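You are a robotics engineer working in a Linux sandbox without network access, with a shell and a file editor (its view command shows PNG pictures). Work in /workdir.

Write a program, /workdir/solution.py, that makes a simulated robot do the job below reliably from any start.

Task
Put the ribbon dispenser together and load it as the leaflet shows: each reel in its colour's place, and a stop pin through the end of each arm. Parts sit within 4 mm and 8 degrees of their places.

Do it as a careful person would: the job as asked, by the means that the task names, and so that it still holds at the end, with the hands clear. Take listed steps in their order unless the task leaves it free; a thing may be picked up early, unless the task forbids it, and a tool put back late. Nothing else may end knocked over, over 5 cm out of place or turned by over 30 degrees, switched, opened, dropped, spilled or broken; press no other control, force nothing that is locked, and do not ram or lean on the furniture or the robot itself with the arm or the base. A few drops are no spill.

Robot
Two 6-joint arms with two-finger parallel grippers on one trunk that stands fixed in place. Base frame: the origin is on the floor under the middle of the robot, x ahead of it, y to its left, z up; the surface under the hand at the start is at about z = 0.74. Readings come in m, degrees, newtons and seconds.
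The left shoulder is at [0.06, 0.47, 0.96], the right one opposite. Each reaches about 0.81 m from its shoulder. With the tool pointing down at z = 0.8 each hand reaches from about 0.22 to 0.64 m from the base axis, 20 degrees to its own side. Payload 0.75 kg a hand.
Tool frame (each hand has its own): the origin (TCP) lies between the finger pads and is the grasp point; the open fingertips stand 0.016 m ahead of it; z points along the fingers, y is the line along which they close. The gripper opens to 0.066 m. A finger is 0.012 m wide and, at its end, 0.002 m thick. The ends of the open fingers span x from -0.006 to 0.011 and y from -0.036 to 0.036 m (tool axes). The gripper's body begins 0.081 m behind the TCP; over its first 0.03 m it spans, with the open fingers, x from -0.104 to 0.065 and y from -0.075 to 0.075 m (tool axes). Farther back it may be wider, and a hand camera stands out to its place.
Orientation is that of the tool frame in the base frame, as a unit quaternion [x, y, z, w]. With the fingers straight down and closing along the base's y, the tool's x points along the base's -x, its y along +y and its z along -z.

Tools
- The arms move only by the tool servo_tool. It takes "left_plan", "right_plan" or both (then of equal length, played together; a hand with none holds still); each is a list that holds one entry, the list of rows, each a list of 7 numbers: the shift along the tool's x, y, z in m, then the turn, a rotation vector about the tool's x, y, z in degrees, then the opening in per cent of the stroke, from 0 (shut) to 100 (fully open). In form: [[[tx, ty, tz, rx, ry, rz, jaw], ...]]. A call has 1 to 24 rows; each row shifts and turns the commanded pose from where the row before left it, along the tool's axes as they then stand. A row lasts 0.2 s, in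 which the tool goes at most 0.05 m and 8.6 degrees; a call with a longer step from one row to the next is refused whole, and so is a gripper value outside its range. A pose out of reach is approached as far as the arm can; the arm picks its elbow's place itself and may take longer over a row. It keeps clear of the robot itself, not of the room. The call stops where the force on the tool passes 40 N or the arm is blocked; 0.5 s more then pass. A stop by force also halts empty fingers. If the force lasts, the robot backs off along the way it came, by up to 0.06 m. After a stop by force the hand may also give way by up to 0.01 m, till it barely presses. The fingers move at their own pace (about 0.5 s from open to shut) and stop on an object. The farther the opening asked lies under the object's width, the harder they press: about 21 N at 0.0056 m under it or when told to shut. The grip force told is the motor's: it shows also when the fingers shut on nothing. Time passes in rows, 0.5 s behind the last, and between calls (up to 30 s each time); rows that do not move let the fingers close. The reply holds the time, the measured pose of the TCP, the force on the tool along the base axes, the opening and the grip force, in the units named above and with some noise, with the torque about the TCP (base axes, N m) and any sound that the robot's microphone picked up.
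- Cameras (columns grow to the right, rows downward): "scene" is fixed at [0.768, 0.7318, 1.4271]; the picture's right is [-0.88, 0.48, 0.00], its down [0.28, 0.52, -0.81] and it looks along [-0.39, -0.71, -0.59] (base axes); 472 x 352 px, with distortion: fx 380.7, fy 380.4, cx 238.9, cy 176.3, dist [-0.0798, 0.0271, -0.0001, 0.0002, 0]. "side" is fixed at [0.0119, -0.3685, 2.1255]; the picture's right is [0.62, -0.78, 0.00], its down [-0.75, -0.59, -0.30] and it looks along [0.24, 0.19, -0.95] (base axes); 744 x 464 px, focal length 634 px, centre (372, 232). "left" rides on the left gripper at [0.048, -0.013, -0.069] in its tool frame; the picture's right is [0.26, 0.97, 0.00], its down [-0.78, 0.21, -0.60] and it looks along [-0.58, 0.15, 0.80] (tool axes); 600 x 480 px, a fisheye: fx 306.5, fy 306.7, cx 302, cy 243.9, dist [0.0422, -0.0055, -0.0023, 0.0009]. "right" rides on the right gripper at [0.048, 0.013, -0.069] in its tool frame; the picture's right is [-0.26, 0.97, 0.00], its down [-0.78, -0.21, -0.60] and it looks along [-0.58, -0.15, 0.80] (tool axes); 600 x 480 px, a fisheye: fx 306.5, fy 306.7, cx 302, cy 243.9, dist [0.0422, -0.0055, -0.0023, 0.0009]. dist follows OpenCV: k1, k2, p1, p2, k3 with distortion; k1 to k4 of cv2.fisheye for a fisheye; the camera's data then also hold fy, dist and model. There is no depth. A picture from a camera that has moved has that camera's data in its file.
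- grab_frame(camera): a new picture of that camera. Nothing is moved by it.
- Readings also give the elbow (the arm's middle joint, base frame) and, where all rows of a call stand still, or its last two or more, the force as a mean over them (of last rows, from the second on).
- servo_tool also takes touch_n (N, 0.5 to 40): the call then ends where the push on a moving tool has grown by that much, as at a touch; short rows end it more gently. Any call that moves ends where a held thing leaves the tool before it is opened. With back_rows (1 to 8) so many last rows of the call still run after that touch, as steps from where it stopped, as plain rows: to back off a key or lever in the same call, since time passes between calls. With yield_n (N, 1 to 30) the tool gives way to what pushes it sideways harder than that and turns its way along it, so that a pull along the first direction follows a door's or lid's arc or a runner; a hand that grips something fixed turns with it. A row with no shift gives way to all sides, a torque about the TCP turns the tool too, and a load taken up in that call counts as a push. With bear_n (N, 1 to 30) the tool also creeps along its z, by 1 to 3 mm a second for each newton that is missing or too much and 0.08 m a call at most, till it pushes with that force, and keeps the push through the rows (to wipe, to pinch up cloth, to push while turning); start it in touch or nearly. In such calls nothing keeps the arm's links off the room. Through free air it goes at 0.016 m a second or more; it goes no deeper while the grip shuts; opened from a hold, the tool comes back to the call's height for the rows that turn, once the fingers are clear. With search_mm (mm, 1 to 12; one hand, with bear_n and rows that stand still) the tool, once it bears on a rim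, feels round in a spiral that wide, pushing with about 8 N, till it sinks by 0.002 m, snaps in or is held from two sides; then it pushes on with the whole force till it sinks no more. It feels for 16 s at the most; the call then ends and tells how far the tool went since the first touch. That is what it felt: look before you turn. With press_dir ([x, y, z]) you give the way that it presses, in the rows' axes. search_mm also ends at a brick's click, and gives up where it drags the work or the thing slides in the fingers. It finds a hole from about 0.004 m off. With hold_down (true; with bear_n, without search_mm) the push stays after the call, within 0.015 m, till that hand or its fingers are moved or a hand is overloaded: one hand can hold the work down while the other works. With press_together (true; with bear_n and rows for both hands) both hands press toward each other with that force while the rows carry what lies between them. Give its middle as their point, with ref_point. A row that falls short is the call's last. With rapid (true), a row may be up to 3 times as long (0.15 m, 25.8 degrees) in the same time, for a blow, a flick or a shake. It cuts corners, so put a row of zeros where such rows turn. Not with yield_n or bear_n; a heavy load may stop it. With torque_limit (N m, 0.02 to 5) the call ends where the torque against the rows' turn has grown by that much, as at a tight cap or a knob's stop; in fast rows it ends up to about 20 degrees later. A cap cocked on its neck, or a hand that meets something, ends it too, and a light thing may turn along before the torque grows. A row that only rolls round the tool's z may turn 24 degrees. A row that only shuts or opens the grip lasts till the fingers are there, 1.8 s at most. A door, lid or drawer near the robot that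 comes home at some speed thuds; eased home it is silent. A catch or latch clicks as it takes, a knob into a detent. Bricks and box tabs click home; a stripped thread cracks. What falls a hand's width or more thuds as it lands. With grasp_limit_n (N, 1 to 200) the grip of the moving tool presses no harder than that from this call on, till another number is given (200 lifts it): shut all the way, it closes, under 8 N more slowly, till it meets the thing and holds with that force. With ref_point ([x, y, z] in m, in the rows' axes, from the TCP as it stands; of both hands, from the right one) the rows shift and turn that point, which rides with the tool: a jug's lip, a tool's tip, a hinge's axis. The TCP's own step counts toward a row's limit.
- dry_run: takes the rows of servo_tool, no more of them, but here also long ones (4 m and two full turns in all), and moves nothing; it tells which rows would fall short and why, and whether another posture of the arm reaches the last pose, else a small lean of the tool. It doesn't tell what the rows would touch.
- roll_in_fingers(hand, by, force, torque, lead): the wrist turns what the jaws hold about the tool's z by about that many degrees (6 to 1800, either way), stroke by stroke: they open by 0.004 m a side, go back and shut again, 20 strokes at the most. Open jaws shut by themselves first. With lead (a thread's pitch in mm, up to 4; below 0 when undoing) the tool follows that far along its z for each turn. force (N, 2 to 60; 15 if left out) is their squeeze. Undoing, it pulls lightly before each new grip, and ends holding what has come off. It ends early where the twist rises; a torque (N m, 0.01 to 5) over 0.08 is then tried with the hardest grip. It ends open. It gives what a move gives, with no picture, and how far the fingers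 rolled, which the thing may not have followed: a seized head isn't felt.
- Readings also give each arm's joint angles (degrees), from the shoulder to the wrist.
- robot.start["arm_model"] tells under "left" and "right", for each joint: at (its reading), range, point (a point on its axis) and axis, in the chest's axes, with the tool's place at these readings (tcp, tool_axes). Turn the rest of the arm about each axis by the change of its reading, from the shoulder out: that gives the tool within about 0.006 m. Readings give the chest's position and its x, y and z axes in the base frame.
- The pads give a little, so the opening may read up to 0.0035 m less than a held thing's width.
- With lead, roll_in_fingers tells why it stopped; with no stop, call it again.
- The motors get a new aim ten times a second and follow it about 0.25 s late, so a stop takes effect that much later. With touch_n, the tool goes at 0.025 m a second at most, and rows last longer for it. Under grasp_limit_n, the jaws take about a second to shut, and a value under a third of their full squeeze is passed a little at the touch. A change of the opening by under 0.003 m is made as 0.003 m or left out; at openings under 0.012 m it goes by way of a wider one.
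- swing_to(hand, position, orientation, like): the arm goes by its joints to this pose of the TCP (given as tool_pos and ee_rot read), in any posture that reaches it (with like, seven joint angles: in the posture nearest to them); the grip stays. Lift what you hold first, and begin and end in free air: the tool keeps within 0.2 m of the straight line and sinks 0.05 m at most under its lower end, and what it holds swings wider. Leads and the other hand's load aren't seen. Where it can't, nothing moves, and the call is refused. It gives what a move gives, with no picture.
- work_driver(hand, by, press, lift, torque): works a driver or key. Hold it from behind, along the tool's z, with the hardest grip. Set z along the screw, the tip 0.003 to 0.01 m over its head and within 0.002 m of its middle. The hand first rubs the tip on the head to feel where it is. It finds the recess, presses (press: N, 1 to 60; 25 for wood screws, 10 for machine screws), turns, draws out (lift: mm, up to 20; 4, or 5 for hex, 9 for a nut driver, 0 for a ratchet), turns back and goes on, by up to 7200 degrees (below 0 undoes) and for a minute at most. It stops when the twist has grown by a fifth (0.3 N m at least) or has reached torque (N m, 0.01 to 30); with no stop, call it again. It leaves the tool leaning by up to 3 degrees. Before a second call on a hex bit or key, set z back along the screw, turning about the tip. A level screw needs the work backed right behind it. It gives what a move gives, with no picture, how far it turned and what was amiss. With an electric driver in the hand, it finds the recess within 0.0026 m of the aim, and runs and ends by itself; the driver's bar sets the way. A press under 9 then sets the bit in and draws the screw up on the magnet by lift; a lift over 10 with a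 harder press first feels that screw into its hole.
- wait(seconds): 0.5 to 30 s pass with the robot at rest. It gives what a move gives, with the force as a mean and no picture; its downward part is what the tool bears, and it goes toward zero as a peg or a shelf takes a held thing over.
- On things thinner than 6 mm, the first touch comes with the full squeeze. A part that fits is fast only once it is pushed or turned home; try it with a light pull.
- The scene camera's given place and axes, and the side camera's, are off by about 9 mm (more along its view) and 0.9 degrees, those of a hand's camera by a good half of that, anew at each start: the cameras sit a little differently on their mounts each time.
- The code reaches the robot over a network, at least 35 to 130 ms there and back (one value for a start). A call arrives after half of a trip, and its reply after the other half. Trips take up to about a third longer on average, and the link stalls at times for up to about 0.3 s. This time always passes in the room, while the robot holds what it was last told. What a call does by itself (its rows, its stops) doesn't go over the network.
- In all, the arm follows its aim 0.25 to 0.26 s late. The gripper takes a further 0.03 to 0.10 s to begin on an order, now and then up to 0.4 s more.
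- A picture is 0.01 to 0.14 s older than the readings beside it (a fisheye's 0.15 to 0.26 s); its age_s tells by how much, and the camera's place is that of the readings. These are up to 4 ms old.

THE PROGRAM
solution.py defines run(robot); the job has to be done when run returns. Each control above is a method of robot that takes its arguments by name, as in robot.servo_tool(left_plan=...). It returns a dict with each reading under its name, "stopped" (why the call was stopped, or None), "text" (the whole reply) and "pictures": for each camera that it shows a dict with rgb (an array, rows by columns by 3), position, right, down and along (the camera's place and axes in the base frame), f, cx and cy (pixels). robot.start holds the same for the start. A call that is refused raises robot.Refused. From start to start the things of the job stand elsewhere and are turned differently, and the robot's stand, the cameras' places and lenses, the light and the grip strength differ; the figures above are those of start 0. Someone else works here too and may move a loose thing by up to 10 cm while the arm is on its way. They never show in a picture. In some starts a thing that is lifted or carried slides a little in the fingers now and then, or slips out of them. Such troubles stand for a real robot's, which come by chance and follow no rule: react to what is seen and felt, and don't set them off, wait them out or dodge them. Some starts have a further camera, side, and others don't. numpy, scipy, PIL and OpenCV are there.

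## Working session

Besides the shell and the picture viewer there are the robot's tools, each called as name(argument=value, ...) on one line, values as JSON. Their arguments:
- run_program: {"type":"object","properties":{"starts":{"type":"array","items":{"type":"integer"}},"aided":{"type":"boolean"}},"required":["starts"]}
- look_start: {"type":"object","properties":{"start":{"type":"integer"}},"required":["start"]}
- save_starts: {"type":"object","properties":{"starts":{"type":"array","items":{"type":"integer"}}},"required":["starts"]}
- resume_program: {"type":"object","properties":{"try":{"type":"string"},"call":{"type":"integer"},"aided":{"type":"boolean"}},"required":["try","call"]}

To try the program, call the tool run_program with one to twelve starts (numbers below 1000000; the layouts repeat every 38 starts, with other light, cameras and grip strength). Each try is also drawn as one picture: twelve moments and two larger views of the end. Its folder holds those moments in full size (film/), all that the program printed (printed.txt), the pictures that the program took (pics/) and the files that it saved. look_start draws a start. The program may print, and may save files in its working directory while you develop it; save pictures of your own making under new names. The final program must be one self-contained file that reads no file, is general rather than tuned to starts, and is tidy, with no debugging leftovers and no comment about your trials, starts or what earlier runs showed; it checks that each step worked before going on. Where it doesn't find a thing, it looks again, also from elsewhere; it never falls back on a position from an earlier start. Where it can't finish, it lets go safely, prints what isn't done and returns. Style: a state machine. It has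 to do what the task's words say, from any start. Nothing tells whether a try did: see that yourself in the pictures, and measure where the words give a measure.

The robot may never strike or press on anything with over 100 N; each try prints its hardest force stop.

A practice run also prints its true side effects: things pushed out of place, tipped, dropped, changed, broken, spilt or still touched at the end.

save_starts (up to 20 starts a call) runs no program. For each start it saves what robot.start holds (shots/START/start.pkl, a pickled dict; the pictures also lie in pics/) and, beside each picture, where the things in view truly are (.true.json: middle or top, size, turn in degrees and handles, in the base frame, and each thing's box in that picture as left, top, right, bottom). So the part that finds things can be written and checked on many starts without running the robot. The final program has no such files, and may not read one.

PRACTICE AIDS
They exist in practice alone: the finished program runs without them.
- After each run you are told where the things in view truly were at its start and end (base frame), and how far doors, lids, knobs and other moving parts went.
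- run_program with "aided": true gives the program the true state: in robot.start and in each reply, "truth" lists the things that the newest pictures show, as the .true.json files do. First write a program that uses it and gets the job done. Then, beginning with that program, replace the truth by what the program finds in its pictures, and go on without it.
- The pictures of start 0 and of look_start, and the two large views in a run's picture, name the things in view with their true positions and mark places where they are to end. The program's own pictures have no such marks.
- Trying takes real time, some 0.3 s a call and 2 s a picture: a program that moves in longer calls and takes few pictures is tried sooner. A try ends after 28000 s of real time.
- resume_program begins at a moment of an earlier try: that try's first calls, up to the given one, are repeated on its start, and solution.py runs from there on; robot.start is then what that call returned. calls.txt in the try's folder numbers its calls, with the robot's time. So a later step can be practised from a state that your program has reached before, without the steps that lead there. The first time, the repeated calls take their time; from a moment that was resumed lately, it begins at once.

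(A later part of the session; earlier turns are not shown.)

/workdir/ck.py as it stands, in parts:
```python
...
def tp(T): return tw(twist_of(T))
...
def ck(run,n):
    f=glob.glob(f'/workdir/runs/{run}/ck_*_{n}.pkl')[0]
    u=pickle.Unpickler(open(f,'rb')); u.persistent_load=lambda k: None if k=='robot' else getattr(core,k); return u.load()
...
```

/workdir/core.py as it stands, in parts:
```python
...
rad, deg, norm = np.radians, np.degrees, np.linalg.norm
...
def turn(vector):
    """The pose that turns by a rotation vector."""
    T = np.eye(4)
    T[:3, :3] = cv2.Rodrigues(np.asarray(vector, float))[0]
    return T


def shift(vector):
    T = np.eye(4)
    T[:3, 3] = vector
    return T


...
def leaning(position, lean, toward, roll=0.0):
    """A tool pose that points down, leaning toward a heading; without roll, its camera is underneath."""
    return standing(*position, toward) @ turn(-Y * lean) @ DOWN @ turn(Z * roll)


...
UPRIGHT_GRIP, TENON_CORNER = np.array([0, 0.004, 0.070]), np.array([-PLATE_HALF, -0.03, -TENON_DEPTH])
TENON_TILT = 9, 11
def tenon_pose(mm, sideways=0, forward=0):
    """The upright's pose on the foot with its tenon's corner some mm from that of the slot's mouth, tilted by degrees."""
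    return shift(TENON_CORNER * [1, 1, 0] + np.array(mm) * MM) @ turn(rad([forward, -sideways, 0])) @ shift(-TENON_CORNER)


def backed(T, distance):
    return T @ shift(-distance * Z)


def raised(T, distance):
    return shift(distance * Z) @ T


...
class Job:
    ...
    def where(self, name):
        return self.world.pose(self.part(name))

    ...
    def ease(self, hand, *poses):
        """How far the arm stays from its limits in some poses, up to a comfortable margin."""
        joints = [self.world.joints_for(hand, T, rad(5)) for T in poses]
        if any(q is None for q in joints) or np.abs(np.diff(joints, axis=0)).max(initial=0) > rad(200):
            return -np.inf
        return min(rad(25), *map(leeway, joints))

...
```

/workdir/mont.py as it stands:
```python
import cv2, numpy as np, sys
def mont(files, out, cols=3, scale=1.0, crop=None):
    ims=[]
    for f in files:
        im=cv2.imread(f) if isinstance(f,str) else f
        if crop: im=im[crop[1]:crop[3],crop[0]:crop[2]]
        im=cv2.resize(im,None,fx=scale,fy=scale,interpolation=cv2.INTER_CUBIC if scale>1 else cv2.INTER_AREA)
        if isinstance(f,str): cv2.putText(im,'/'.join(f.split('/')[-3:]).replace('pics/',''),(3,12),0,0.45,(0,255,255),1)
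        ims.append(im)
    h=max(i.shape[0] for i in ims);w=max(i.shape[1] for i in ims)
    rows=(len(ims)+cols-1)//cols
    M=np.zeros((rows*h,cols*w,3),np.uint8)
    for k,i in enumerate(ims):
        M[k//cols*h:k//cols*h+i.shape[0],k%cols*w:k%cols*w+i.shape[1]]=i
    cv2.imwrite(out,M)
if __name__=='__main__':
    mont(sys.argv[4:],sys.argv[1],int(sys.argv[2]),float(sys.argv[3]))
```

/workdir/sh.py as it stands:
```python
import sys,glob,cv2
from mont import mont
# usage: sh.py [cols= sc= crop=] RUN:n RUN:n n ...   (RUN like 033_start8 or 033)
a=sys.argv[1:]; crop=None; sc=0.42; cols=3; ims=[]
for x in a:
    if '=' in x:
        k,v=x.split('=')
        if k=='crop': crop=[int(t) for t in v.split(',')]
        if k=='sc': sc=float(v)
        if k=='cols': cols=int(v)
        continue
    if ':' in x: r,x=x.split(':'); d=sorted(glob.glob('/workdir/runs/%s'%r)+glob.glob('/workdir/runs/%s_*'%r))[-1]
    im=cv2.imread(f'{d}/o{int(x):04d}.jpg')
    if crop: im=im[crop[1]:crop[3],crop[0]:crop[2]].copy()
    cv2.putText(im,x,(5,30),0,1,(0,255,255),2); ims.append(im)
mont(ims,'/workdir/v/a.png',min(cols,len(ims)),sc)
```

View /workdir/v/a.png

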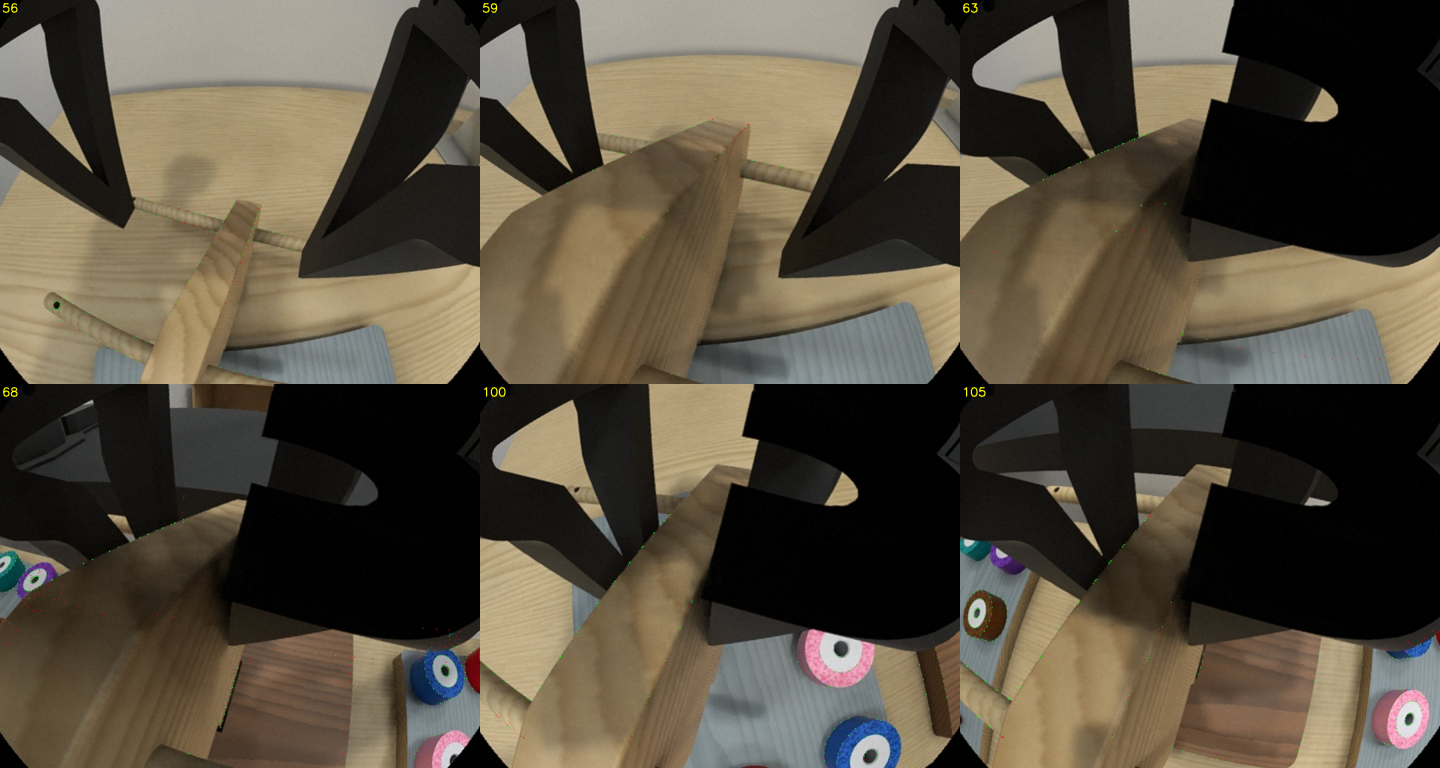

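```bash
cd /workdir && grep -vE "^    (trim|lined)" runs/049_start243/log.txt | awk '/STATE push_reel 8/{f=1} /STATE thread_reel 9/{f=0} f' | cut -c1-210 | head -60;  python3 sh.py cols=2 sc=0.55 049_start243:609 613
```

```text
STATE push_reel 8 at call 572, t=895.4, cpu=93
home? 46.5 26.1
STATE take_reel 9 at call 573, t=896.4, cpu=93
  view 571 l foot:0.70/7/0 foot:0.70/7/0 foot:0.97/5/0 upright:0.32/26/10 orange:0.89/19/4 yellow:0.55/6/0 green:0.88/8/2 upright:0.24/26/2
   [574] 902.4 servo l n=24  p=[0.2979, 0.1365, 0.9643] F=[-3.8, 2.8, 0.4] w=0.066  
   [575] 907.6 servo l n=23  p=[0.3113, 0.1905, 0.8233] F=[0.2, -0.5, 1.1] w=0.066  
  view 577 l blue:1.00/24/9 foot:0.49/3/1 red:0.78/21/1
   [578] 910.1 servo l n=3  p=[0.3125, 0.1868, 0.7964] F=[-4.0, 4.2, 0.0] w=0.066  
   [579] 911.6 servo l n=5  p=[0.3107, 0.1876, 0.7749] F=[-0.3, 0.1, 2.0] w=0.066  
   [580] 912.6 servo l n=2  p=[0.3103, 0.1892, 0.7717] F=[-1.1, 0.8, 1.5] w=0.066  
   [581] 913.5 servo l n=2  p=[0.31, 0.187, 0.772] F=[2.9, -3.7, -3.6] w=0.066  
   [582] 914.5 servo l n=2  p=[0.3108, 0.1872, 0.7747] F=[3.5, -4.3, -3.7] w=0.066  
   [583] 915.5 servo l n=2  p=[0.3095, 0.1906, 0.7737] F=[-3.3, 2.5, 0.6] w=0.066  
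   [584] 916.4 servo l n=2  p=[0.3108, 0.1897, 0.7736] F=[-0.4, 0.0, -2.4] w=0.066  
   [585] 917.9 servo l n=1 {'grasp_limit_n': 200} p=[0.3117, 0.189, 0.7741] F=[0.3, -0.2, 0.2] w=0.0522  
   [586] 919.9 servo l n=7  p=[0.3136, 0.188, 0.8134] F=[0.8, -0.6, -2.9] w=0.0522  
in hand blue 0 [-1.31 -0.3   0.39 -1.43 -0.22  0.  ] 0.0522
STATE hand_over 9 at call 589, t=922.4, cpu=94
  view 588 l blue:1.00/24/1 foot:0.84/2/0 red:0.79/24/2
   [590] 928.0 servo l n=24  p=[0.3643, -0.0163, 0.9707] F=[5.2, -4.0, -2.8] w=0.0522  
   [591] 931.4 servo l n=14  p=[0.452, 0.0067, 0.9577] F=[4.4, -3.9, -3.7] w=0.0522  
   [592] 936.8 servo r n=24  p=[0.4595, -0.0775, 0.9816] F=[-4.8, -3.3, 0.4] w=0.066  
   [593] 938.2 servo r n=4  p=[0.4708, -0.0594, 0.971] F=[-6.3, -3.7, 0.6] w=0.066  
  view 595 r blue:0.90/24/9 teal:0.91/3/5 cream:0.86/12/3 pink:0.29/12/0 first pin:0.00/9/0 upright:0.27/3/0
   [596] 940.8 servo r n=3  p=[0.469, -0.0333, 0.9718] F=[-7.0, -3.7, -1.0] w=0.066  
   [597] 942.3 servo r n=5  p=[0.4693, -0.0124, 0.9715] F=[-6.3, -5.1, 0.7] w=0.066  
   [598] 943.3 servo r n=2  p=[0.4706, -0.0115, 0.9739] F=[-6.8, -3.7, 0.6] w=0.066  
   [599] 944.7 servo r n=1 {'grasp_limit_n': 200} p=[0.4705, -0.0108, 0.9747] F=[-3.2, -1.7, 0.9] w=0.0522  
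   [600] 946.1 servo l n=1 {'grasp_limit_n': 200} p=[0.4512, 0.0073, 0.9581] F=[2.7, -3.2, -4.0] w=0.066  
   [601] 948.5 servo l n=9  p=[0.451, 0.057, 0.9568] F=[3.3, -4.0, -3.8] w=0.066  
   [602] 954.0 servo l n=24  p=[0.3029, 0.1732, 1.0667] F=[3.2, -2.2, 0.3] w=0.066  
   [603] 958.6 servo l n=20  p=[0.2564, 0.4135, 1.0507] F=[2.2, -2.1, 1.1] w=0.066  
in hand [1.5  0.22 1.34 1.57 1.31 0.  ]
```

View /workdir/v/a.png

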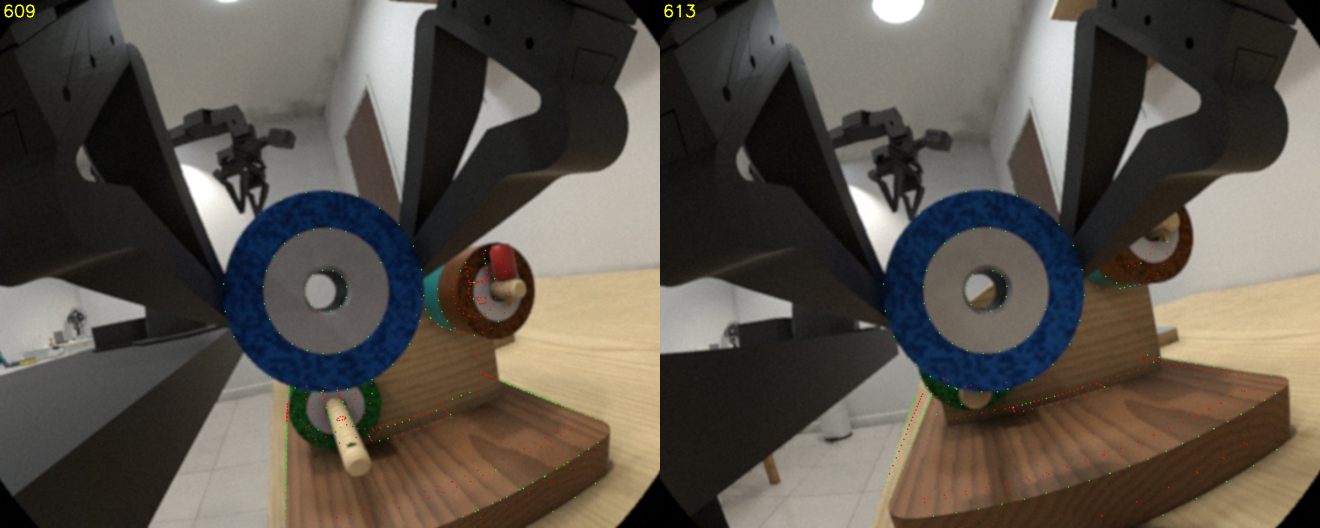

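```bash
cd /workdir && grep -vE "^    (trim)" runs/049_start243/log.txt | awk '/STATE thread_reel 8/{f=1} /STATE take_reel 9/{f=0} f' | cut -c1-210 | head -60; cat src/c_vision.py
```

```text
STATE thread_reel 8 at call 547, t=859.7, cpu=89
  view 546 l orange:0.93/24/1 foot:1.00/2/0 teal:0.89/5/1 brown:1.00/6/2 upright:0.94/7/0 purple:0.88/27/1
   [548] 865.2 servo l n=24  p=[0.2966, 0.1545, 0.8805] F=[4.3, -2.1, -3.1] w=0.0522  
   [549] 866.0 servo l n=1  p=[0.2968, 0.156, 0.8801] F=[3.2, -2.4, -3.2] w=0.0522  
  view 551 l orange:0.90/24/0 foot:0.97/12/1 upright:0.70/27/2 first pin:0.87/5/1 pink:0.71/10/0 yellow:0.50/5/0
   [552] 869.4 servo l n=7  p=[0.2965, 0.1486, 0.8117] F=[-2.3, 1.8, 2.8] w=0.0522  
   [553] 871.6 servo l n=8  p=[0.2951, 0.1345, 0.8121] F=[-2.2, 2.0, 2.5] w=0.0522  
    lined [-1.04 -1.17 -0.62] [-0.81  0.53 -0.18]
  view 555 l orange:0.92/24/0 foot:0.94/9/1 upright:0.94/4/0 pink:1.00/5/0 cream:0.77/6/1 upright:0.94/4/0
   [556] 875.3 servo l n=9  p=[0.2935, 0.1343, 0.8122] F=[-1.5, 1.8, 2.2] w=0.0522  
    lined [ 0.33 -1.07 -0.66] [-0.55 -0.04 -0.51]
  view 558 l orange:0.90/24/0 foot:0.96/9/0 upright:0.76/4/0 pink:1.00/4/1 cream:0.73/6/0 upright:0.76/4/0
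   [559] 879.0 servo l n=9  p=[0.294, 0.133, 0.8121] F=[-2.1, 2.6, 1.9] w=0.0522  
    lined [-0.18  0.35 -0.54] [-0.57  0.   -0.67]
  view 561 l orange:0.92/24/0 foot:0.96/9/1 upright:0.70/4/0 pink:1.00/4/1 cream:0.73/6/0 upright:0.88/4/0
   [562] 882.2 servo l n=6  p=[0.2943, 0.1222, 0.8118] F=[-1.7, 2.3, 1.9] w=0.0522  
tried [-0.28 -1.39 -7.94  0.04 -0.26  0.07]
  view 564 l orange:0.92/24/0 foot:0.95/9/0 upright:0.91/5/1 cream:0.78/6/0 upright:0.91/5/0
   [565] 886.9 servo l n=13  p=[0.2926, 0.0604, 0.8127] F=[-3.0, 4.5, 2.9] w=0.0522  
  view 567 l orange:0.66/19/0 orange:0.71/19/1 orange:0.72/19/1 foot:0.86/4/0 foot:0.86/4/0 foot:0.86/4/0 foot:0.69/13/3 upright:0.27/15/1 yellow:0.69/17/32 upright:0.27/15/1
   [568] 890.0 servo l n=1 {'grasp_limit_n': 200} p=[0.2928, 0.0596, 0.8127] F=[-1.0, 3.3, 2.1] w=0.066  
   [569] 892.2 servo l n=8  p=[0.2923, 0.0995, 0.8308] F=[2.6, -2.6, -4.3] w=0.066  
STATE push_reel 8 at call 572, t=895.4, cpu=93
home? 46.5 26.1


# ---------------------------------------------------------------- pictures

class View:
    """A picture from a hand's fisheye camera, with that arm's joint angles and opening."""

    def __init__(self, picture, hand, joints, width):
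        self.hand, self.joints, self.width = hand, joints, width
        self.rgb = picture['rgb']
        self.lab = cv2.cvtColor(self.rgb.astype(np.float32) / 255, cv2.COLOR_RGB2Lab)
        self.centre = np.float32([picture['cx'], picture['cy']])
        self.focal, self.lens = np.float32([picture['f'], picture['fy']]), np.float32([*picture['dist'][::-1], 1])
        self.size = np.array(self.rgb.shape[1::-1])
        self.ridges = {}

    def project(self, points):
        """Pixels of points given in the camera's frame."""
        off = np.hypot(points[..., 0], points[..., 1]) + 1e-12
        angle = np.minimum(np.arctan2(off, points[..., 2]), 1.6)
        return self.centre + self.focal * points[..., :2] * (angle * np.polyval(self.lens, angle ** 2) / off)[..., None]

    def inside(self, pixels):
        return (((pixels > 6) & (pixels < self.size - 7)).all(-1)
                & (norm((pixels - self.centre) / self.focal, axis=-1) < 1.08))

    def sample(self, image, pixels):
        """Values of an image at a two-dimensional array of pixels."""
        pixels = pixels.astype(np.float32)
        return cv2.remap(image, pixels[..., 0], pixels[..., 1], cv2.INTER_LINEAR, borderMode=cv2.BORDER_REPLICATE)

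    def cells(self, points, tangents):
        """Where in the ridge maps some edge samples fall: direction, row and column."""
        pixels = self.project(points)
        ahead = self.project(points + 5e-4 * tangents) - pixels
        direction = np.round(np.arctan2(ahead[..., 0], -ahead[..., 1]) / (np.pi / 8)).astype(int) % 8
        u, v = np.clip(pixels + 0.5, 0, self.size - 1).astype(int).transpose(2, 0, 1)
        return direction, v, u

    def channels(self, shape):
        """The image in which a shape's edges are sought: the dark fingers need no colour."""
        if isinstance(shape, Fingers):
            return np.dstack([self.rgb.max(2).clip(50, 130).astype(np.float32)] * 3) / 3
        return self.lab * np.float32([1, 1.5, 1.5])

    def ridge_maps(self, shape, blur):
        """For eight directions of an edge's normal: how surely (0 to 255) such an edge runs within about blur pixels."""
        key = isinstance(shape, Fingers)
        if (key, 0) not in self.ridges:
            image = cv2.GaussianBlur(self.channels(shape), (0, 0), 1.0)
            gx, gy = (cv2.Sobel(image, -1, *order) / 8 for order in ((1, 0), (0, 1)))
            xx, xy, yy = (gx * gx).sum(2), (gx * gy).sum(2), (gy * gy).sum(2)
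            direction, strength = np.arctan2(2 * xy, xx - yy), (xx + yy) / (xx + yy + 4.0)
            self.ridges[key, 0] = [np.uint8(255 * strength * np.maximum(np.cos(direction - k * np.pi / 4), 0) ** 2)
                                   for k in range(8)]
        if (key, blur) not in self.ridges:
            disc = cv2.getStructuringElement(cv2.MORPH_ELLIPSE, (2 * blur - 1,) * 2)
            self.ridges[key, blur] = np.array([cv2.GaussianBlur(cv2.dilate(m, disc), (0, 0), 0.6 * blur)
                                               for m in self.ridges[key, 0]])
        return self.ridges[key, blur]


def behind(points, T, planes, shrink):
    """Which points a convex solid at the pose T hides from an eye at the origin."""
    normals = planes[:, :3] @ T[:3, :3].T
    start = planes[:, 3] - normals @ T[:3, 3] + shrink
    end = points @ normals.T + start
    cut = start / (start - end + 1e-15)
    enter = np.where((start > 0) & (end <= 0), cut, 0).max(1)
    leave = np.where((start <= 0) & (end > 0), cut, 1).min(1)
    return (enter < leave) & ~((start > 0) & (end > 0)).any(1)


class Screens:
    """What may hide things from a camera: convex solids and balls, in the camera's frame."""

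    def __init__(self, solids, balls):
        self.solids, self.balls = solids, balls

    def hide(self, points):
        hidden = np.zeros(len(points), bool)
        for T, planes, shrink in self.solids:
            hidden |= behind(points, T, planes, shrink)
        if len(self.balls):
            depth = self.balls[:, :3] @ unit(points).T
            miss = (self.balls[:, :3] ** 2).sum(1)[:, None] - depth ** 2
            hidden |= ((miss < self.balls[:, 3:] ** 2) & (depth > 0) & (depth < norm(points, axis=1))).any(0)
        return hidden


class Outline:
    """The samples of a shape's edges that a view should show if the shape is at T in the camera's frame."""

    def __init__(self, view, shape, T, screens):
        self.view, self.shape = view, shape
        eye = inverse(T)[:3, 3]
        groups = shape.edges(eye)
        samples = np.vstack(groups)
        group = np.repeat(np.arange(len(groups)), [len(g) for g in groups])
        pitch = np.array([norm(g[1, :3] - g[0, :3]) for g in groups])[group]
        sight = unit(eye - samples[:, :3])
        facing = np.c_[(sight * samples[:, 6:9]).sum(1), (sight * samples[:, 9:12]).sum(1)]
        crease = (facing.min(1) > 0) & ((samples[:, 6:9] * samples[:, 9:12]).sum(1) < 0.9)
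        self.points, self.tangents = samples[:, :3], samples[:, 3:6]
        points = apply(T, self.points)
        keep = (facing.max(1) > 0.1) & view.inside(view.project(points))
        if not isinstance(shape, Fingers):
            own = Screens([(T, planes, 0.0008) for planes in shape.solids], [])
            keep[keep] = ~own.hide(points[keep])
            keep[keep] = ~screens.hide(points[keep])
        self.points, self.tangents, self.weights = self.points[keep], self.tangents[keep], samples[keep, 12]
        self.crease, group = crease[keep], group[keep]
        pixels, normals = self.pixels(T)
        apart = pixels[None] - pixels[:, None]
        across = np.abs((apart * normals[:, None]).sum(2))
        along = np.abs((apart * (normals[:, ::-1] * [1, -1])[:, None]).sum(2))
        pitch = pitch[keep] * view.focal[0] / norm(points[keep], axis=1)
        beside = (np.abs(normals @ normals.T) > 0.9) & (along < 0.6 * pitch + 1) & (group[:, None] != group)
        beside &= self.crease[:, None] | ~self.crease
        self.clear = ~(beside & (across < 3.5)).any(1)

    def pixels(self, T):
        """The samples' pixels and the edges' normals in the picture."""
        pixels = self.view.project(apply(T, self.points))
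        ahead = self.view.project(apply(T, self.points + 1e-4 * self.tangents))
        return pixels, unit(ahead - pixels)[:, ::-1] * [1, -1]

    def slopes(self, T, normals):
        """How far each sample moves across its edge, in pixels, for a unit twist of the shape."""
        here = self.view.project(apply(T, self.points))
        return np.array([((self.view.project(apply(T @ nudge(1e-5 * d), self.points)) - here) * normals).sum(1)
                         for d in np.eye(6)]).T / 1e-5

    def scores(self, T, twists, blur):
        """How well the picture's edges agree with the outline for each of many twists of the shape."""
        turns = Rotation.from_rotvec(twists[:, 3:]).as_matrix()
        points = apply(T, np.einsum('kij,nj->kni', turns, self.points) + twists[:, None, :3])
        cells = self.view.cells(points, np.einsum('kij,nj->kni', T[:3, :3] @ turns, self.tangents))
        weights = self.weights * np.where(self.crease, 0.4, 1.0)
        return self.view.ridge_maps(self.shape, blur)[cells] @ weights / (255 * weights.sum())

    def measure(self, image, T, reach):
        """The nearest strong edge across each sample: its offset and its steepness."""
        pixels, normals = self.pixels(T)
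        steps = np.arange(-reach - 3, reach + 3.01, 0.5)
        across = pixels[:, None] + steps[:, None] * normals[:, None]
        along = (normals[:, ::-1] * [1, -1])[:, None]
        profile = sum(self.view.sample(image, across + k * along) for k in (-1.5, -0.5, 0.5, 1.5)) / 4
        steep = norm(ndimage.gaussian_filter1d(profile, 1.8, axis=1, order=1), axis=2) * 2
        peak = (steep[:, 1:-1] >= steep[:, :-2]) & (steep[:, 1:-1] > steep[:, 2:]) & (np.abs(steps[1:-1]) <= reach)
        best = (steep[:, 1:-1] * peak * np.exp(-0.6 * (steps[1:-1] / reach) ** 2)).argmax(1)
        rows = np.arange(len(pixels))
        a, b, c = (steep[rows, best + k] for k in range(3))
        offsets = steps[best + 1] + np.clip(0.25 * (a - c) / (a - 2 * b + c - 1e-9), -0.25, 0.25)
        return normals, offsets, b * peak[rows, best]


def search(outline, T, covariance, blur, random):
    """The twist within a covariance at which an outline agrees best with the picture, from coarse to fine."""
    values, vectors = np.linalg.eigh(covariance)
    root = vectors * np.sqrt(values.clip(0))
    tries = random.standard_normal((2500, 6)) * 1.3
    tries[0] = 0
    for step, scale in ((0.4, blur), (0.2, (blur + 1) // 2), (0.1, (blur + 3) // 4), (0.04, 1), (0.0, 1)):
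        merit = outline.scores(T, tries @ root.T, scale) - 0.004 * (tries ** 2).sum(1)
        best = tries[np.argsort(-merit)[:30]]
        tries = np.vstack([best, np.repeat(best, 25, 0) + step * random.standard_normal((750, 6))])
    return root @ best[0]


class Fit:
    """A shape fitted to a view, from a guess T of its pose in the camera's frame and that guess's covariance."""

    def __init__(self, view, shape, T, covariance, screens, random, doubt=None, start=None):
        self.twist, self.prior, self.covariance = np.zeros(6), covariance, covariance
        self.support = self.evidence = self.surprise = 0.0
        if start is not None:
            self.twist = start
        else:
            outline = Outline(view, shape, T, screens)
            if len(outline.points) < 8:
                return
            doubt = covariance if doubt is None else doubt
            slopes = outline.slopes(T, outline.pixels(T)[1])
            blur = np.percentile(np.sqrt(((slopes @ doubt) * slopes).sum(1)), 80)
            if blur > 1.8:
                self.twist = search(outline, T, doubt, int(np.clip(blur / 2.5, 1, 8)), random)
        image, prior = view.channels(shape), np.linalg.inv(covariance)
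        for reach, anew in ((4.0, self.twist.any()), (3.0, False), (2.0, True), (2.0, False)):
            now = T @ nudge(self.twist)
            if anew:
                outline = Outline(view, shape, now, screens)
                if outline.clear.sum() < 8:
                    return
            normals, offsets, steepness = outline.measure(image, now, reach)
            slopes = outline.slopes(now, normals)
            weights = outline.weights * outline.clear * np.clip((steepness - 0.7) / 3, 0, 1) / 0.3 ** 2
            step = np.zeros(6)
            for scale in (reach / 2, reach / 3, reach / 4):
                trust = weights / (1 + ((offsets - slopes @ step) / scale) ** 2) ** 2
                information = prior + slopes.T @ (slopes * trust[:, None])
                step = np.linalg.solve(information, slopes.T @ (trust * offsets) - prior @ self.twist)
            self.twist = twist_of(nudge(self.twist) @ nudge(step))
        self.pose, self.covariance = T @ nudge(self.twist), np.linalg.inv(information)
        self.outline, self.met = outline, (np.abs(offsets - slopes @ step) < 0.9) & (steepness > 1.2)
        counted = outline.weights * outline.clear * np.where(outline.crease, 0.3, 1.0)
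        self.evidence = counted.sum()
        self.support = counted @ self.met / self.evidence
        self.surprise = self.twist @ prior @ self.twist
```

```bash
cd /workdir && cat ck.py; cat src/a_geometry.py | sed -n 95,212p; sed -n 1,186p src/b_shapes.py | grep -n "class\|^[A-Z_, ]* =\|def " 
```

```text
import core,pickle,glob,sys
from core import *
import numpy as np
np.set_printoptions(suppress=True,linewidth=200,precision=2)
def sd(C): s=np.sqrt(np.abs(np.diag(C))); return np.r_[s[:3]*1000,deg(s[3:])].round(2)
def tw(t): return np.r_[t[:3]*1000,deg(t[3:])].round(2)
def tp(T): return tw(twist_of(T))
core.log=print; core.tp=tp; core.sd=sd
def ck(run,n):
    f=glob.glob(f'/workdir/runs/{run}/ck_*_{n}.pkl')[0]
    u=pickle.Unpickler(open(f,'rb')); u.persistent_load=lambda k: None if k=='robot' else getattr(core,k); return u.load()
def why(job,hand,q,width=None):
    """nearest obstacle and ball"""
    W=job.world; R=Room(W,hand,width); balls=R.body(hand,q,R.balls)
    H=np.maximum.reduceat(np.c_[balls[:,:3],np.ones(len(balls))]@R.planes.T,R.starts,axis=1)-balls[:,3:]
    names=['table','trunk']+['fence']*len(W.fences)+[p.name for p in W.parts if p.parent is not W.tool[hand] for _ in p.shape.solids]
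    i,j=np.unravel_index(H.argmin(),H.shape); arm=(cdist(balls[:,:3],R.far[:,:3])-balls[:,3:]-R.far[:,3]).min()
    return f'{names[j]} {H[i,j]*1000:.1f} ball {(R.balls[i]*1000).round() if i<len(R.balls) else "arm"} other arm {arm*1000:.0f}'
def bearing(way):
    return np.arctan2(way[1], way[0])


def wrap(angle, period=2 * np.pi):
    return (angle + period / 2) % period - period / 2


def angle_between(a, b):
    return np.arccos(np.clip(unit(a) @ unit(b), -1, 1))


def line(A, B, step, turn_step=rad(6)):
    """Poses on the straight way from A (left out) to B."""
    way, spin = B[:3, 3] - A[:3, 3], twist_of(inverse(A) @ B)[3:]
    n = int(max(1, np.ceil(norm(way) / step), np.ceil(norm(spin) / turn_step)))
    return [shift(way * k / n) @ A @ turn(spin * k / n) for k in range(1, n + 1)]


def spread(mm, degrees):
    """The covariance of a pose from deviations along and about its axes."""
    return np.diag(np.r_[np.ones(3) * mm * MM, np.ones(3) * rad(degrees)] ** 2)


# ---------------------------------------------------------------- the robot's build

SIDE = {'left': 1, 'right': -1}
OTHER = {'left': 'right', 'right': 'left'}
SHOULDER = {hand: np.array([0.06, 0.47 * s, 0.96]) for hand, s in SIDE.items()}
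UPPER_ARM, FOREARM, HAND_LENGTH = np.array([0.05955, 0.0, 0.3]), 0.3, 0.1997
JOINT_AXES = (Z, Y, Y, Z, Y, Z)
JOINT_LOW, JOINT_HIGH = rad([-175, -104, 22, -175, 6, -175]), rad([175, 70, 178, 175, 126, 175])
STROKE = 0.066
CAMERA_MOUNT = {hand: frame([0.0478, -0.0127 * s, -0.0695], [-0.5767, 0.1527 * s, 0.8026],
                            np.array([-0.7759, 0.2054 * s, -0.5965])) for hand, s in SIDE.items()}


def links(hand, q):
    """The frames of the six joints and of the tool at the joint angles q."""
    steps = (SHOULDER[hand], 0 * Z, UPPER_ARM, FOREARM * Z, 0 * Z, 0 * Z)
    frames, T = [], np.eye(4)
    for step, axis, angle in zip(steps, JOINT_AXES, q):
        T = T @ shift(step) @ turn(axis * angle)
        frames.append(T)
    return frames + [T @ shift(HAND_LENGTH * Z)]


def forward(hand, q):
    return links(hand, q)[-1]


def jacobian(hand, q):
    """The tool's twist, in its own axes, for a unit turn of each joint."""
    *joints, tool = links(hand, q)
    back = inverse(tool)
    return np.array([adjoint(back @ T)[:, 3:] @ axis for T, axis in zip(joints, JOINT_AXES)]).T


def leeway(q):
    """How far the joints are from their limits, from a stretched elbow and from a straight wrist."""
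    return min((q - JOINT_LOW).min(), (JOINT_HIGH - q).min())


def solve(hand, T):
    """The joint angles (elbow up, wrist bent forward) that give the tool pose T, or None."""
    wrist = T[:3, 3] - HAND_LENGTH * T[:3, 2] - SHOULDER[hand]
    upper, crook = norm(UPPER_ARM), np.arctan2(UPPER_ARM[0], UPPER_ARM[2])
    cosine = (wrist @ wrist - upper ** 2 - FOREARM ** 2) / (2 * upper * FOREARM)
    if abs(cosine) > 1:
        return None
    bend = np.arccos(cosine)
    waist = np.arctan2(wrist[1], wrist[0])
    lean = (np.arctan2(np.hypot(*wrist[:2]), wrist[2]) - crook
            - np.arctan2(FOREARM * np.sin(bend), upper + FOREARM * np.cos(bend)))
    M = (turn(Z * waist) @ turn(Y * (lean + bend + crook)))[:3, :3].T @ T[:3, :3]
    return np.array([waist, lean, bend + crook, np.arctan2(M[1, 2], M[0, 2]), np.arccos(np.clip(M[2, 2], -1, 1)),
                     np.arctan2(M[2, 1], -M[2, 0])])


def read_joints(reply, hand):
    """An arm's joint angles from a reply, refined by the tool's pose, which is told more finely."""
    s, told = SIDE[hand], rad(reply[hand + '_joint angles'])
    q = np.array([-s * told[0], told[1], told[3], -s * told[4], told[5], -s * told[6]])
    T = shift(reply[hand + '_tool_pos'])
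    T[:3, :3] = Rotation.from_quat(reply[hand + '_ee_rot']).as_matrix()
    scale = np.repeat([10.0, 0.8], 3)
    J = jacobian(hand, q) * scale[:, None]
    return q + np.linalg.solve(J.T @ J + np.eye(6), J.T @ (scale * twist_of(inverse(forward(hand, q)) @ T)))


def finger_corners(width, side, heights):
    """Corners of a finger's cross-sections at some distances from its tip, in the tool frame."""
    corners = []
    for h in heights:
        inner, outer = width / 2 + 0.05 * h, width / 2 + min(0.0025 + 0.42 * h, 0.028)
        corners += [[x, side * y, 0.016 - h] for y in (inner, outer)
                    for x in (max(-0.001 - 0.36 * h, -0.026), min(0.009 + 0.25 * h, 0.026))]
    return np.array(corners)


def hand_balls(width):
    """Balls (x, y, z, radius) in the tool frame that stand for the fingers, the gripper and its cameras."""
    fingers = np.vstack([finger_corners(width, s, (0, 0.008, 0.018, 0.03, 0.042, 0.054, 0.066, 0.08)) for s in (1, -1)])
    fingers = np.vstack([fingers * [share, 1, 1] for share in (1, 0.35)])
    body = [[x, y, -0.093, 0.013] for x in (-0.013, 0.013) for y in np.linspace(-0.063, 0.063, 7)]
    body += [[0.052, y, -0.082, 0.018] for y in (-0.012, 0.012)] + [[0.035, 0, -0.11, 0.022]]
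    body += [[-0.082, 0, -0.123, 0.029], [-0.045, 0, -0.125, 0.024], [0, 0, -0.135, 0.042], [0, 0, -0.19, 0.04]]
    return np.vstack([np.c_[fingers, np.zeros(len(fingers))], body])


def arm_balls(hand, q):
    """Balls in the base frame that stand for the forearm."""
    elbow, wrist = (T[:3, 3] for T in links(hand, q)[2:4])
    return np.c_[np.linspace(elbow, wrist, 8), np.full(8, 0.038)]


def carry(T, balls):
    return np.c_[apply(T, balls[:, :3]), balls[:, 3]]
5:TABLE, BOARD_TOP, FOOT_TOP = 0.740, 0.758, 0.768
6:REEL_RADIUS, HUB_RADIUS, BORE_RADIUS, REEL_WIDTH = 0.027, 0.0165, 0.00545, 0.025
7:PIN_RADIUS, PIN_HEAD, SHAFT_RADIUS, PIN_SHAFT = 0.006, 0.018, 0.002, 0.014
8:PLATE_HALF, TENON_DEPTH, ROD_RADIUS = 0.009, 0.020, 0.005
9:PLATE_OUTLINE = np.array([[72, 0], [72, 100], [66, 108.5], [56, 111.5], [36, 109], [-66, 60.5], [-72, 52],
12:RODS = {'upper': (0.050, 0.088, 0.068, 0.078), 'lower': (-0.050, 0.043, 0.0935, 0.1035)}
15:def edge(points, tangents, face, other_face):
22:def straight(a, b, n, face, other_face):
26:def spokes(axis, n):
32:def ring(centre, axis, radius, n, rim=False):
40:def flanks(a, b, radius, n, eye):
51:def solid(points):
56:def box(low, high):
60:def cylinder(a, b, radius):
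65:class Shape:
69:    def __init__(self, *pieces):
75:    def edges(self, eye):
78:    def nearest(self, T, other):
83:class Slab(Shape):
86:    def __init__(self, half_x, half_y, height, slot=False):
98:    def edges(self, eye):
101:    def nearest(self, T, other):
105:class Upright(Shape):
109:    def __init__(self):
123:    def edges(self, eye):
138:class Reel(Shape):
142:    def __init__(self):
147:    def edges(self, eye):
151:class Pin(Shape):
155:    def __init__(self):
161:    def edges(self, eye):
166:class Fingers(Shape):
169:    def __init__(self, width):
180:    def edges(self, eye):
184:FOOT, BOARD = Slab(0.105, 0.090, 0.028, slot=True), Slab(0.150, 0.120, 0.018)
185:UPRIGHT, REEL, PIN = Upright(), Reel(), Pin()
186:TRUNK = solid(box([-0.3, -0.7, 0], [0.18, 0.7, 0.84]))
```

```bash
cd /workdir && sed -n 65,137p src/b_shapes.py; cat > t30.py <<'E'
from ck import *
job=ck('049_start236',58); W=job.world
print(tp(job.where('upright')), deg(W.chain['left'].offsets), tp(job.seat()))
start,seat,point=job.where('upright'),job.seat(),UPRIGHT_GRIP
res=[]
for lean, across, roll in itertools.product(rad(np.arange(-40, 46, 5)), rad(np.arange(-45, 46, 5)), (0, np.pi)):
    tip=shift(point) @ turn(Y * across) @ shift(-point); hold=leaning(point, lean, np.pi / 2, roll) @ shift(-0.004 * X)
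    g=start@tip@hold
    a=job.ease('left', backed(g, 0.07), g, raised(g, 0.03)); b=job.ease('left', raised(seat @ hold, 0.06), seat @ hold); c=job.ease('left', seat @ tenon_pose([0, 0, 0], *TENON_TILT) @ hold)
    if a>-np.inf: res.append((deg(lean),deg(across),deg(roll),deg(a),deg(b),deg(c)))
for r in res:
    if abs(r[1])<=35: print(np.array(r))
E
python3 t30.py | head -60
```

```text
class Shape:
    """A part's convex pieces, and the edges that it shows to an eye given in the part's own frame."""
    round = False

    def __init__(self, *pieces):
        self.corners = np.vstack(pieces)
        self.solids = [solid(piece) for piece in pieces]
        self.radius = norm(self.corners, axis=1).max()
        self.balls = np.c_[self.corners, np.zeros(len(self.corners))]

    def edges(self, eye):
        return []

    def nearest(self, T, other):
        """Of the poses in which the part looks as it does at T, the one nearest to another pose."""
        return frame(T[:3, 3], T[:3, 2], other[:3, 1]) if self.round else T


class Slab(Shape):
    """A board or the foot, with its origin in the middle of its top. The foot's slot runs along y."""

    def __init__(self, half_x, half_y, height, slot=False):
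        super().__init__(box([-half_x, -half_y, -height], [half_x, half_y, 0]))
        self.half = np.array([half_x, half_y])
        self.lines = []
        for out, along in ((X, Y), (-X, Y), (Y, X), (-Y, X)):
            middle, reach = out * np.r_[self.half, 0], along * np.r_[self.half - 0.018, 0]
            self.lines.append(straight(middle - reach, middle + reach, 20, Z, out))
            self.lines.append(straight(middle - reach - height * Z, middle + reach - height * Z, 10, -Z, out))
            if slot:
                middle, reach = out * [0.0091, 0.030, 0], along * [0.005, 0.025, 0]
                self.lines.append(straight(middle - reach, middle + reach, 10 if out[0] else 4, Z, Z))

    def edges(self, eye):
        return self.lines

    def nearest(self, T, other):
        return T if T[:3, 0] @ other[:3, 0] > 0 else T @ turn(np.pi * Z)


class Upright(Shape):
    """Origin at the root of the tenon; x along the rods, to the right as seen from the front; z up."""
    girth = 2 * PLATE_HALF

    def __init__(self):
        plate = np.array([[x, y, z] for x in (-PLATE_HALF, PLATE_HALF) for y, z in PLATE_OUTLINE])
        super().__init__(plate, box([-PLATE_HALF, -0.03, -TENON_DEPTH], [PLATE_HALF, 0.03, 0]),
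                         *(cylinder([-end, y, z], [end, y, z], ROD_RADIUS) for y, z, _, end in RODS.values()))
        self.lines = []
        for s in (1, -1):
            for a, b, n, out in (((72, 5), (72, 94), 12, Y), ((-72, 5), (-72, 47), 7, -Y),
                                 ((-58, 64.5), (32, 107.5), 16, unit([0, -0.477, 1])),
                                 ((35, 0), (68, 0), 5, -Z), ((-35, 0), (-68, 0), 5, -Z),
                                 ((30, -4), (30, -16), 3, Y), ((-30, -4), (-30, -16), 3, -Y),
                                 ((-25, -20), (25, -20), 7, -Z)):
                ends = [np.r_[s * PLATE_HALF, np.array(p) * MM] for p in (a, b)]
                self.lines.append(straight(*ends, n, s * X, out))

    def edges(self, eye):
        found = list(self.lines)
        for (y, z, hole, end), s in itertools.product(RODS.values(), (1, -1)):
            tip = np.array([s * end, y, z])
            found += flanks(np.array([s * 0.014, y, z]), tip - s * 0.003 * X, ROD_RADIUS, 12, eye)
            if norm(eye - tip) < 0.2:
                found.append(ring(tip - s * MM * X, s * X, ROD_RADIUS, 10))
                out = spokes(Z, 10)
                rim = 0.0021 * out + [s * hole, 0, 0]
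                rim[:, 2] = np.sqrt(ROD_RADIUS ** 2 - rim[:, 1] ** 2)
                up = unit(rim * [0, 1, 1])
                found.append(edge(rim + [0, y, z], np.cross(up, out), up, up))
        return found


[692.21 273.52 760.33   0.15   0.06 155.56] [ 0.09  0.28 -0.21 -0.45  1.32 -1.6 ] [456.51 -27.01 768.95  -0.04   0.04 -88.47]
[-40.    30.     0.     6.55   -inf   -inf]
[-40.    30.   180.     8.04   -inf   -inf]
[-40.    35.     0.     9.32   -inf   -inf]
[-40.    35.   180.    10.73   -inf   -inf]
[-35.    25.     0.     5.78   -inf   -inf]
[-35.    25.   180.     7.08   -inf   -inf]
[-35.    30.     0.     9.62   -inf   -inf]
[-35.    30.   180.    10.82   -inf   -inf]
[-35.    35.     0.    12.24   -inf   -inf]
[-35.   35.  180.   13.4  -inf  -inf]
[-30.    25.     0.     8.43   -inf   -inf]
[-30.    25.   180.     9.43   -inf   -inf]
[-30.    30.     0.    12.09   -inf   -inf]
[-30.    30.   180.    13.04   -inf   -inf]
[-30.    35.     0.    14.64   -inf   -inf]
[-30.    35.   180.    15.59   -inf   -inf]
[-25.    20.   180.     5.71   -inf   -inf]
[-25.    25.     0.    10.47   -inf   -inf]
[-25.    25.   180.    11.22   -inf   -inf]
[-25.    30.     0.    14.04   -inf   -inf]
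[-25.    30.   180.    14.78   -inf   -inf]
[-25.    35.     0.    16.58   -inf   -inf]
[-25.    35.   180.    17.32   -inf   -inf]
[-20.    20.     0.     6.53   -inf   -inf]
[-20.    20.   180.     7.08   -inf   -inf]
[-20.    25.     0.    11.97   -inf   -inf]
[-20.   25.  180.   12.5  -inf  -inf]
[-20.    30.     0.    15.53   -inf   -inf]
[-20.    30.   180.    16.06   -inf   -inf]
[-20.    35.     0.    18.07   -inf   -inf]
[-20.    35.   180.    18.61   -inf   -inf]
[-15.    20.     0.     7.58   -inf   -inf]
[-15.    20.   180.     7.86   -inf   -inf]
[-15.    25.     0.    12.99   -inf   -inf]
[-15.   25.  180.   13.3  -inf  -inf]
[-15.    30.     0.    16.57   -inf   -inf]
[-15.   30.  180.   16.9  -inf  -inf]
[-15.    35.     0.    19.13   -inf   -inf]
[-15.    35.   180.    19.47   -inf   -inf]
[-10.    20.     0.     8.05   -inf   5.15]
[-10.    20.   180.     8.07   -inf  10.98]
[-10.    25.     0.    13.54   -inf   5.15]
[-10.    25.   180.    13.63   -inf  10.98]
[-10.    30.     0.    17.17   -inf   5.15]
[-10.    30.   180.    17.29   -inf  10.98]
[-10.    35.     0.    19.76   -inf   5.15]
[-10.    35.   180.    19.9    -inf  10.98]
[-5.   20.    0.    7.94  -inf 14.29]
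[ -5.    20.   180.     7.69   -inf  16.12]
[-5.   25.    0.   13.61  -inf 14.29]
[ -5.    25.   180.    13.49   -inf  16.12]
[-5.   30.    0.   17.32  -inf 14.29]
[ -5.    30.   180.    17.24   -inf  16.12]
[-5.   35.    0.   19.96  -inf 14.29]
[ -5.    35.   180.    19.9    -inf  16.12]
[ 0.   20.    0.    6.46  -inf 17.95]
[  0.    20.   180.     5.08   -inf  19.3 ]
[ 0.   25.    0.   13.21  -inf 17.95]
[  0.    25.   180.    12.85   -inf  19.3 ]
```

```bash
cd /workdir && python3 t30.py | sed -n 61,200p | awk 'NR%2==1' | head -40; cat > t31.py <<'E'
from ck import *
job=ck('049_start236',58); W=job.world
seat,point=job.seat(),UPRIGHT_GRIP
for dx,dy in ((0,0),(0,0.03),(-0.02,0),(-0.02,0.03)):
  s=shift([dx,dy,0])@seat
  print(dx,dy,[ (l,round(deg(job.ease('left', raised(s @ h, 0.06))),0),round(deg(job.ease('left', s @ h)),0),round(deg(job.ease('left', s @ tenon_pose([0, 0, 0], *TENON_TILT) @ h)),0)) for l in (-10,0,10,20,30) for h in [leaning(point, rad(l), np.pi / 2, 0) @ shift(-0.004 * X)]])
E
python3 t31.py | sed 's/np.float64//g'; grep -h "in hand\|STATE seat" runs/0[34]*_start8/log.txt | head -4
```

```text
[ 0.   30.    0.   17.02  -inf 17.95]
[ 0.   35.    0.   19.72  -inf 17.95]
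[ 5.   25.    0.   12.29  -inf 20.67]
[ 5.   30.    0.   16.26  -inf 20.67]
[ 5.   35.    0.   19.04  -inf 20.67]
[10.   25.    0.   10.83  -inf 22.73]
[10.   30.    0.   15.03  -inf 22.73]
[10.   35.    0.   17.91  -inf 22.73]
[15.   25.    0.    8.73  -inf 24.24]
[15.   30.    0.   13.28  -inf 24.24]
[15.   35.    0.   16.31  -inf 24.24]
[20.   25.    0.    5.78  -inf 25.  ]
[ 20.    30.   180.     9.66   -inf  25.  ]
[ 20.    35.   180.    13.06   -inf  25.  ]
[ 25.    30.   180.     6.19   -inf  25.  ]
[ 25.    35.   180.    10.09   -inf  25.  ]
[ 30.    35.   180.     6.31  11.43  25.  ]
0 0 [(-10, (-inf), (-inf), (5.0)), (0, (-inf), (-inf), (18.0)), (10, (-inf), (-inf), (23.0)), (20, (-inf), (-inf), (25.0)), (30, (10.0), (10.0), (25.0))]
0 0.03 [(-10, (-inf), (-inf), (19.0)), (0, (-inf), (-inf), (25.0)), (10, (-inf), (-inf), (25.0)), (20, (15.0), (14.0), (25.0)), (30, (22.0), (18.0), (25.0))]
-0.02 0 [(-10, (-inf), (-inf), (15.0)), (0, (-inf), (-inf), (22.0)), (10, (-inf), (-inf), (25.0)), (20, (-inf), (9.0), (25.0)), (30, (17.0), (14.0), (25.0))]
-0.02 0.03 [(-10, (-inf), (-inf), (23.0)), (0, (-inf), (-inf), (25.0)), (10, (6.0), (12.0), (25.0)), (20, (21.0), (18.0), (25.0)), (30, (25.0), (21.0), (25.0))]
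STATE seat_upright 0 at call 73, t=131.3, cpu=14
in hand [-0.09 -0.13 -0.05 -1.03  0.48  0.  ] 0.0524
in hand [ 1.19  0.05  0.77  0.9  -0.15 -0.  ] 0.052
in hand [-0.49 -0.17 -0.16 -1.32  0.05  0.  ] 0.0527
```

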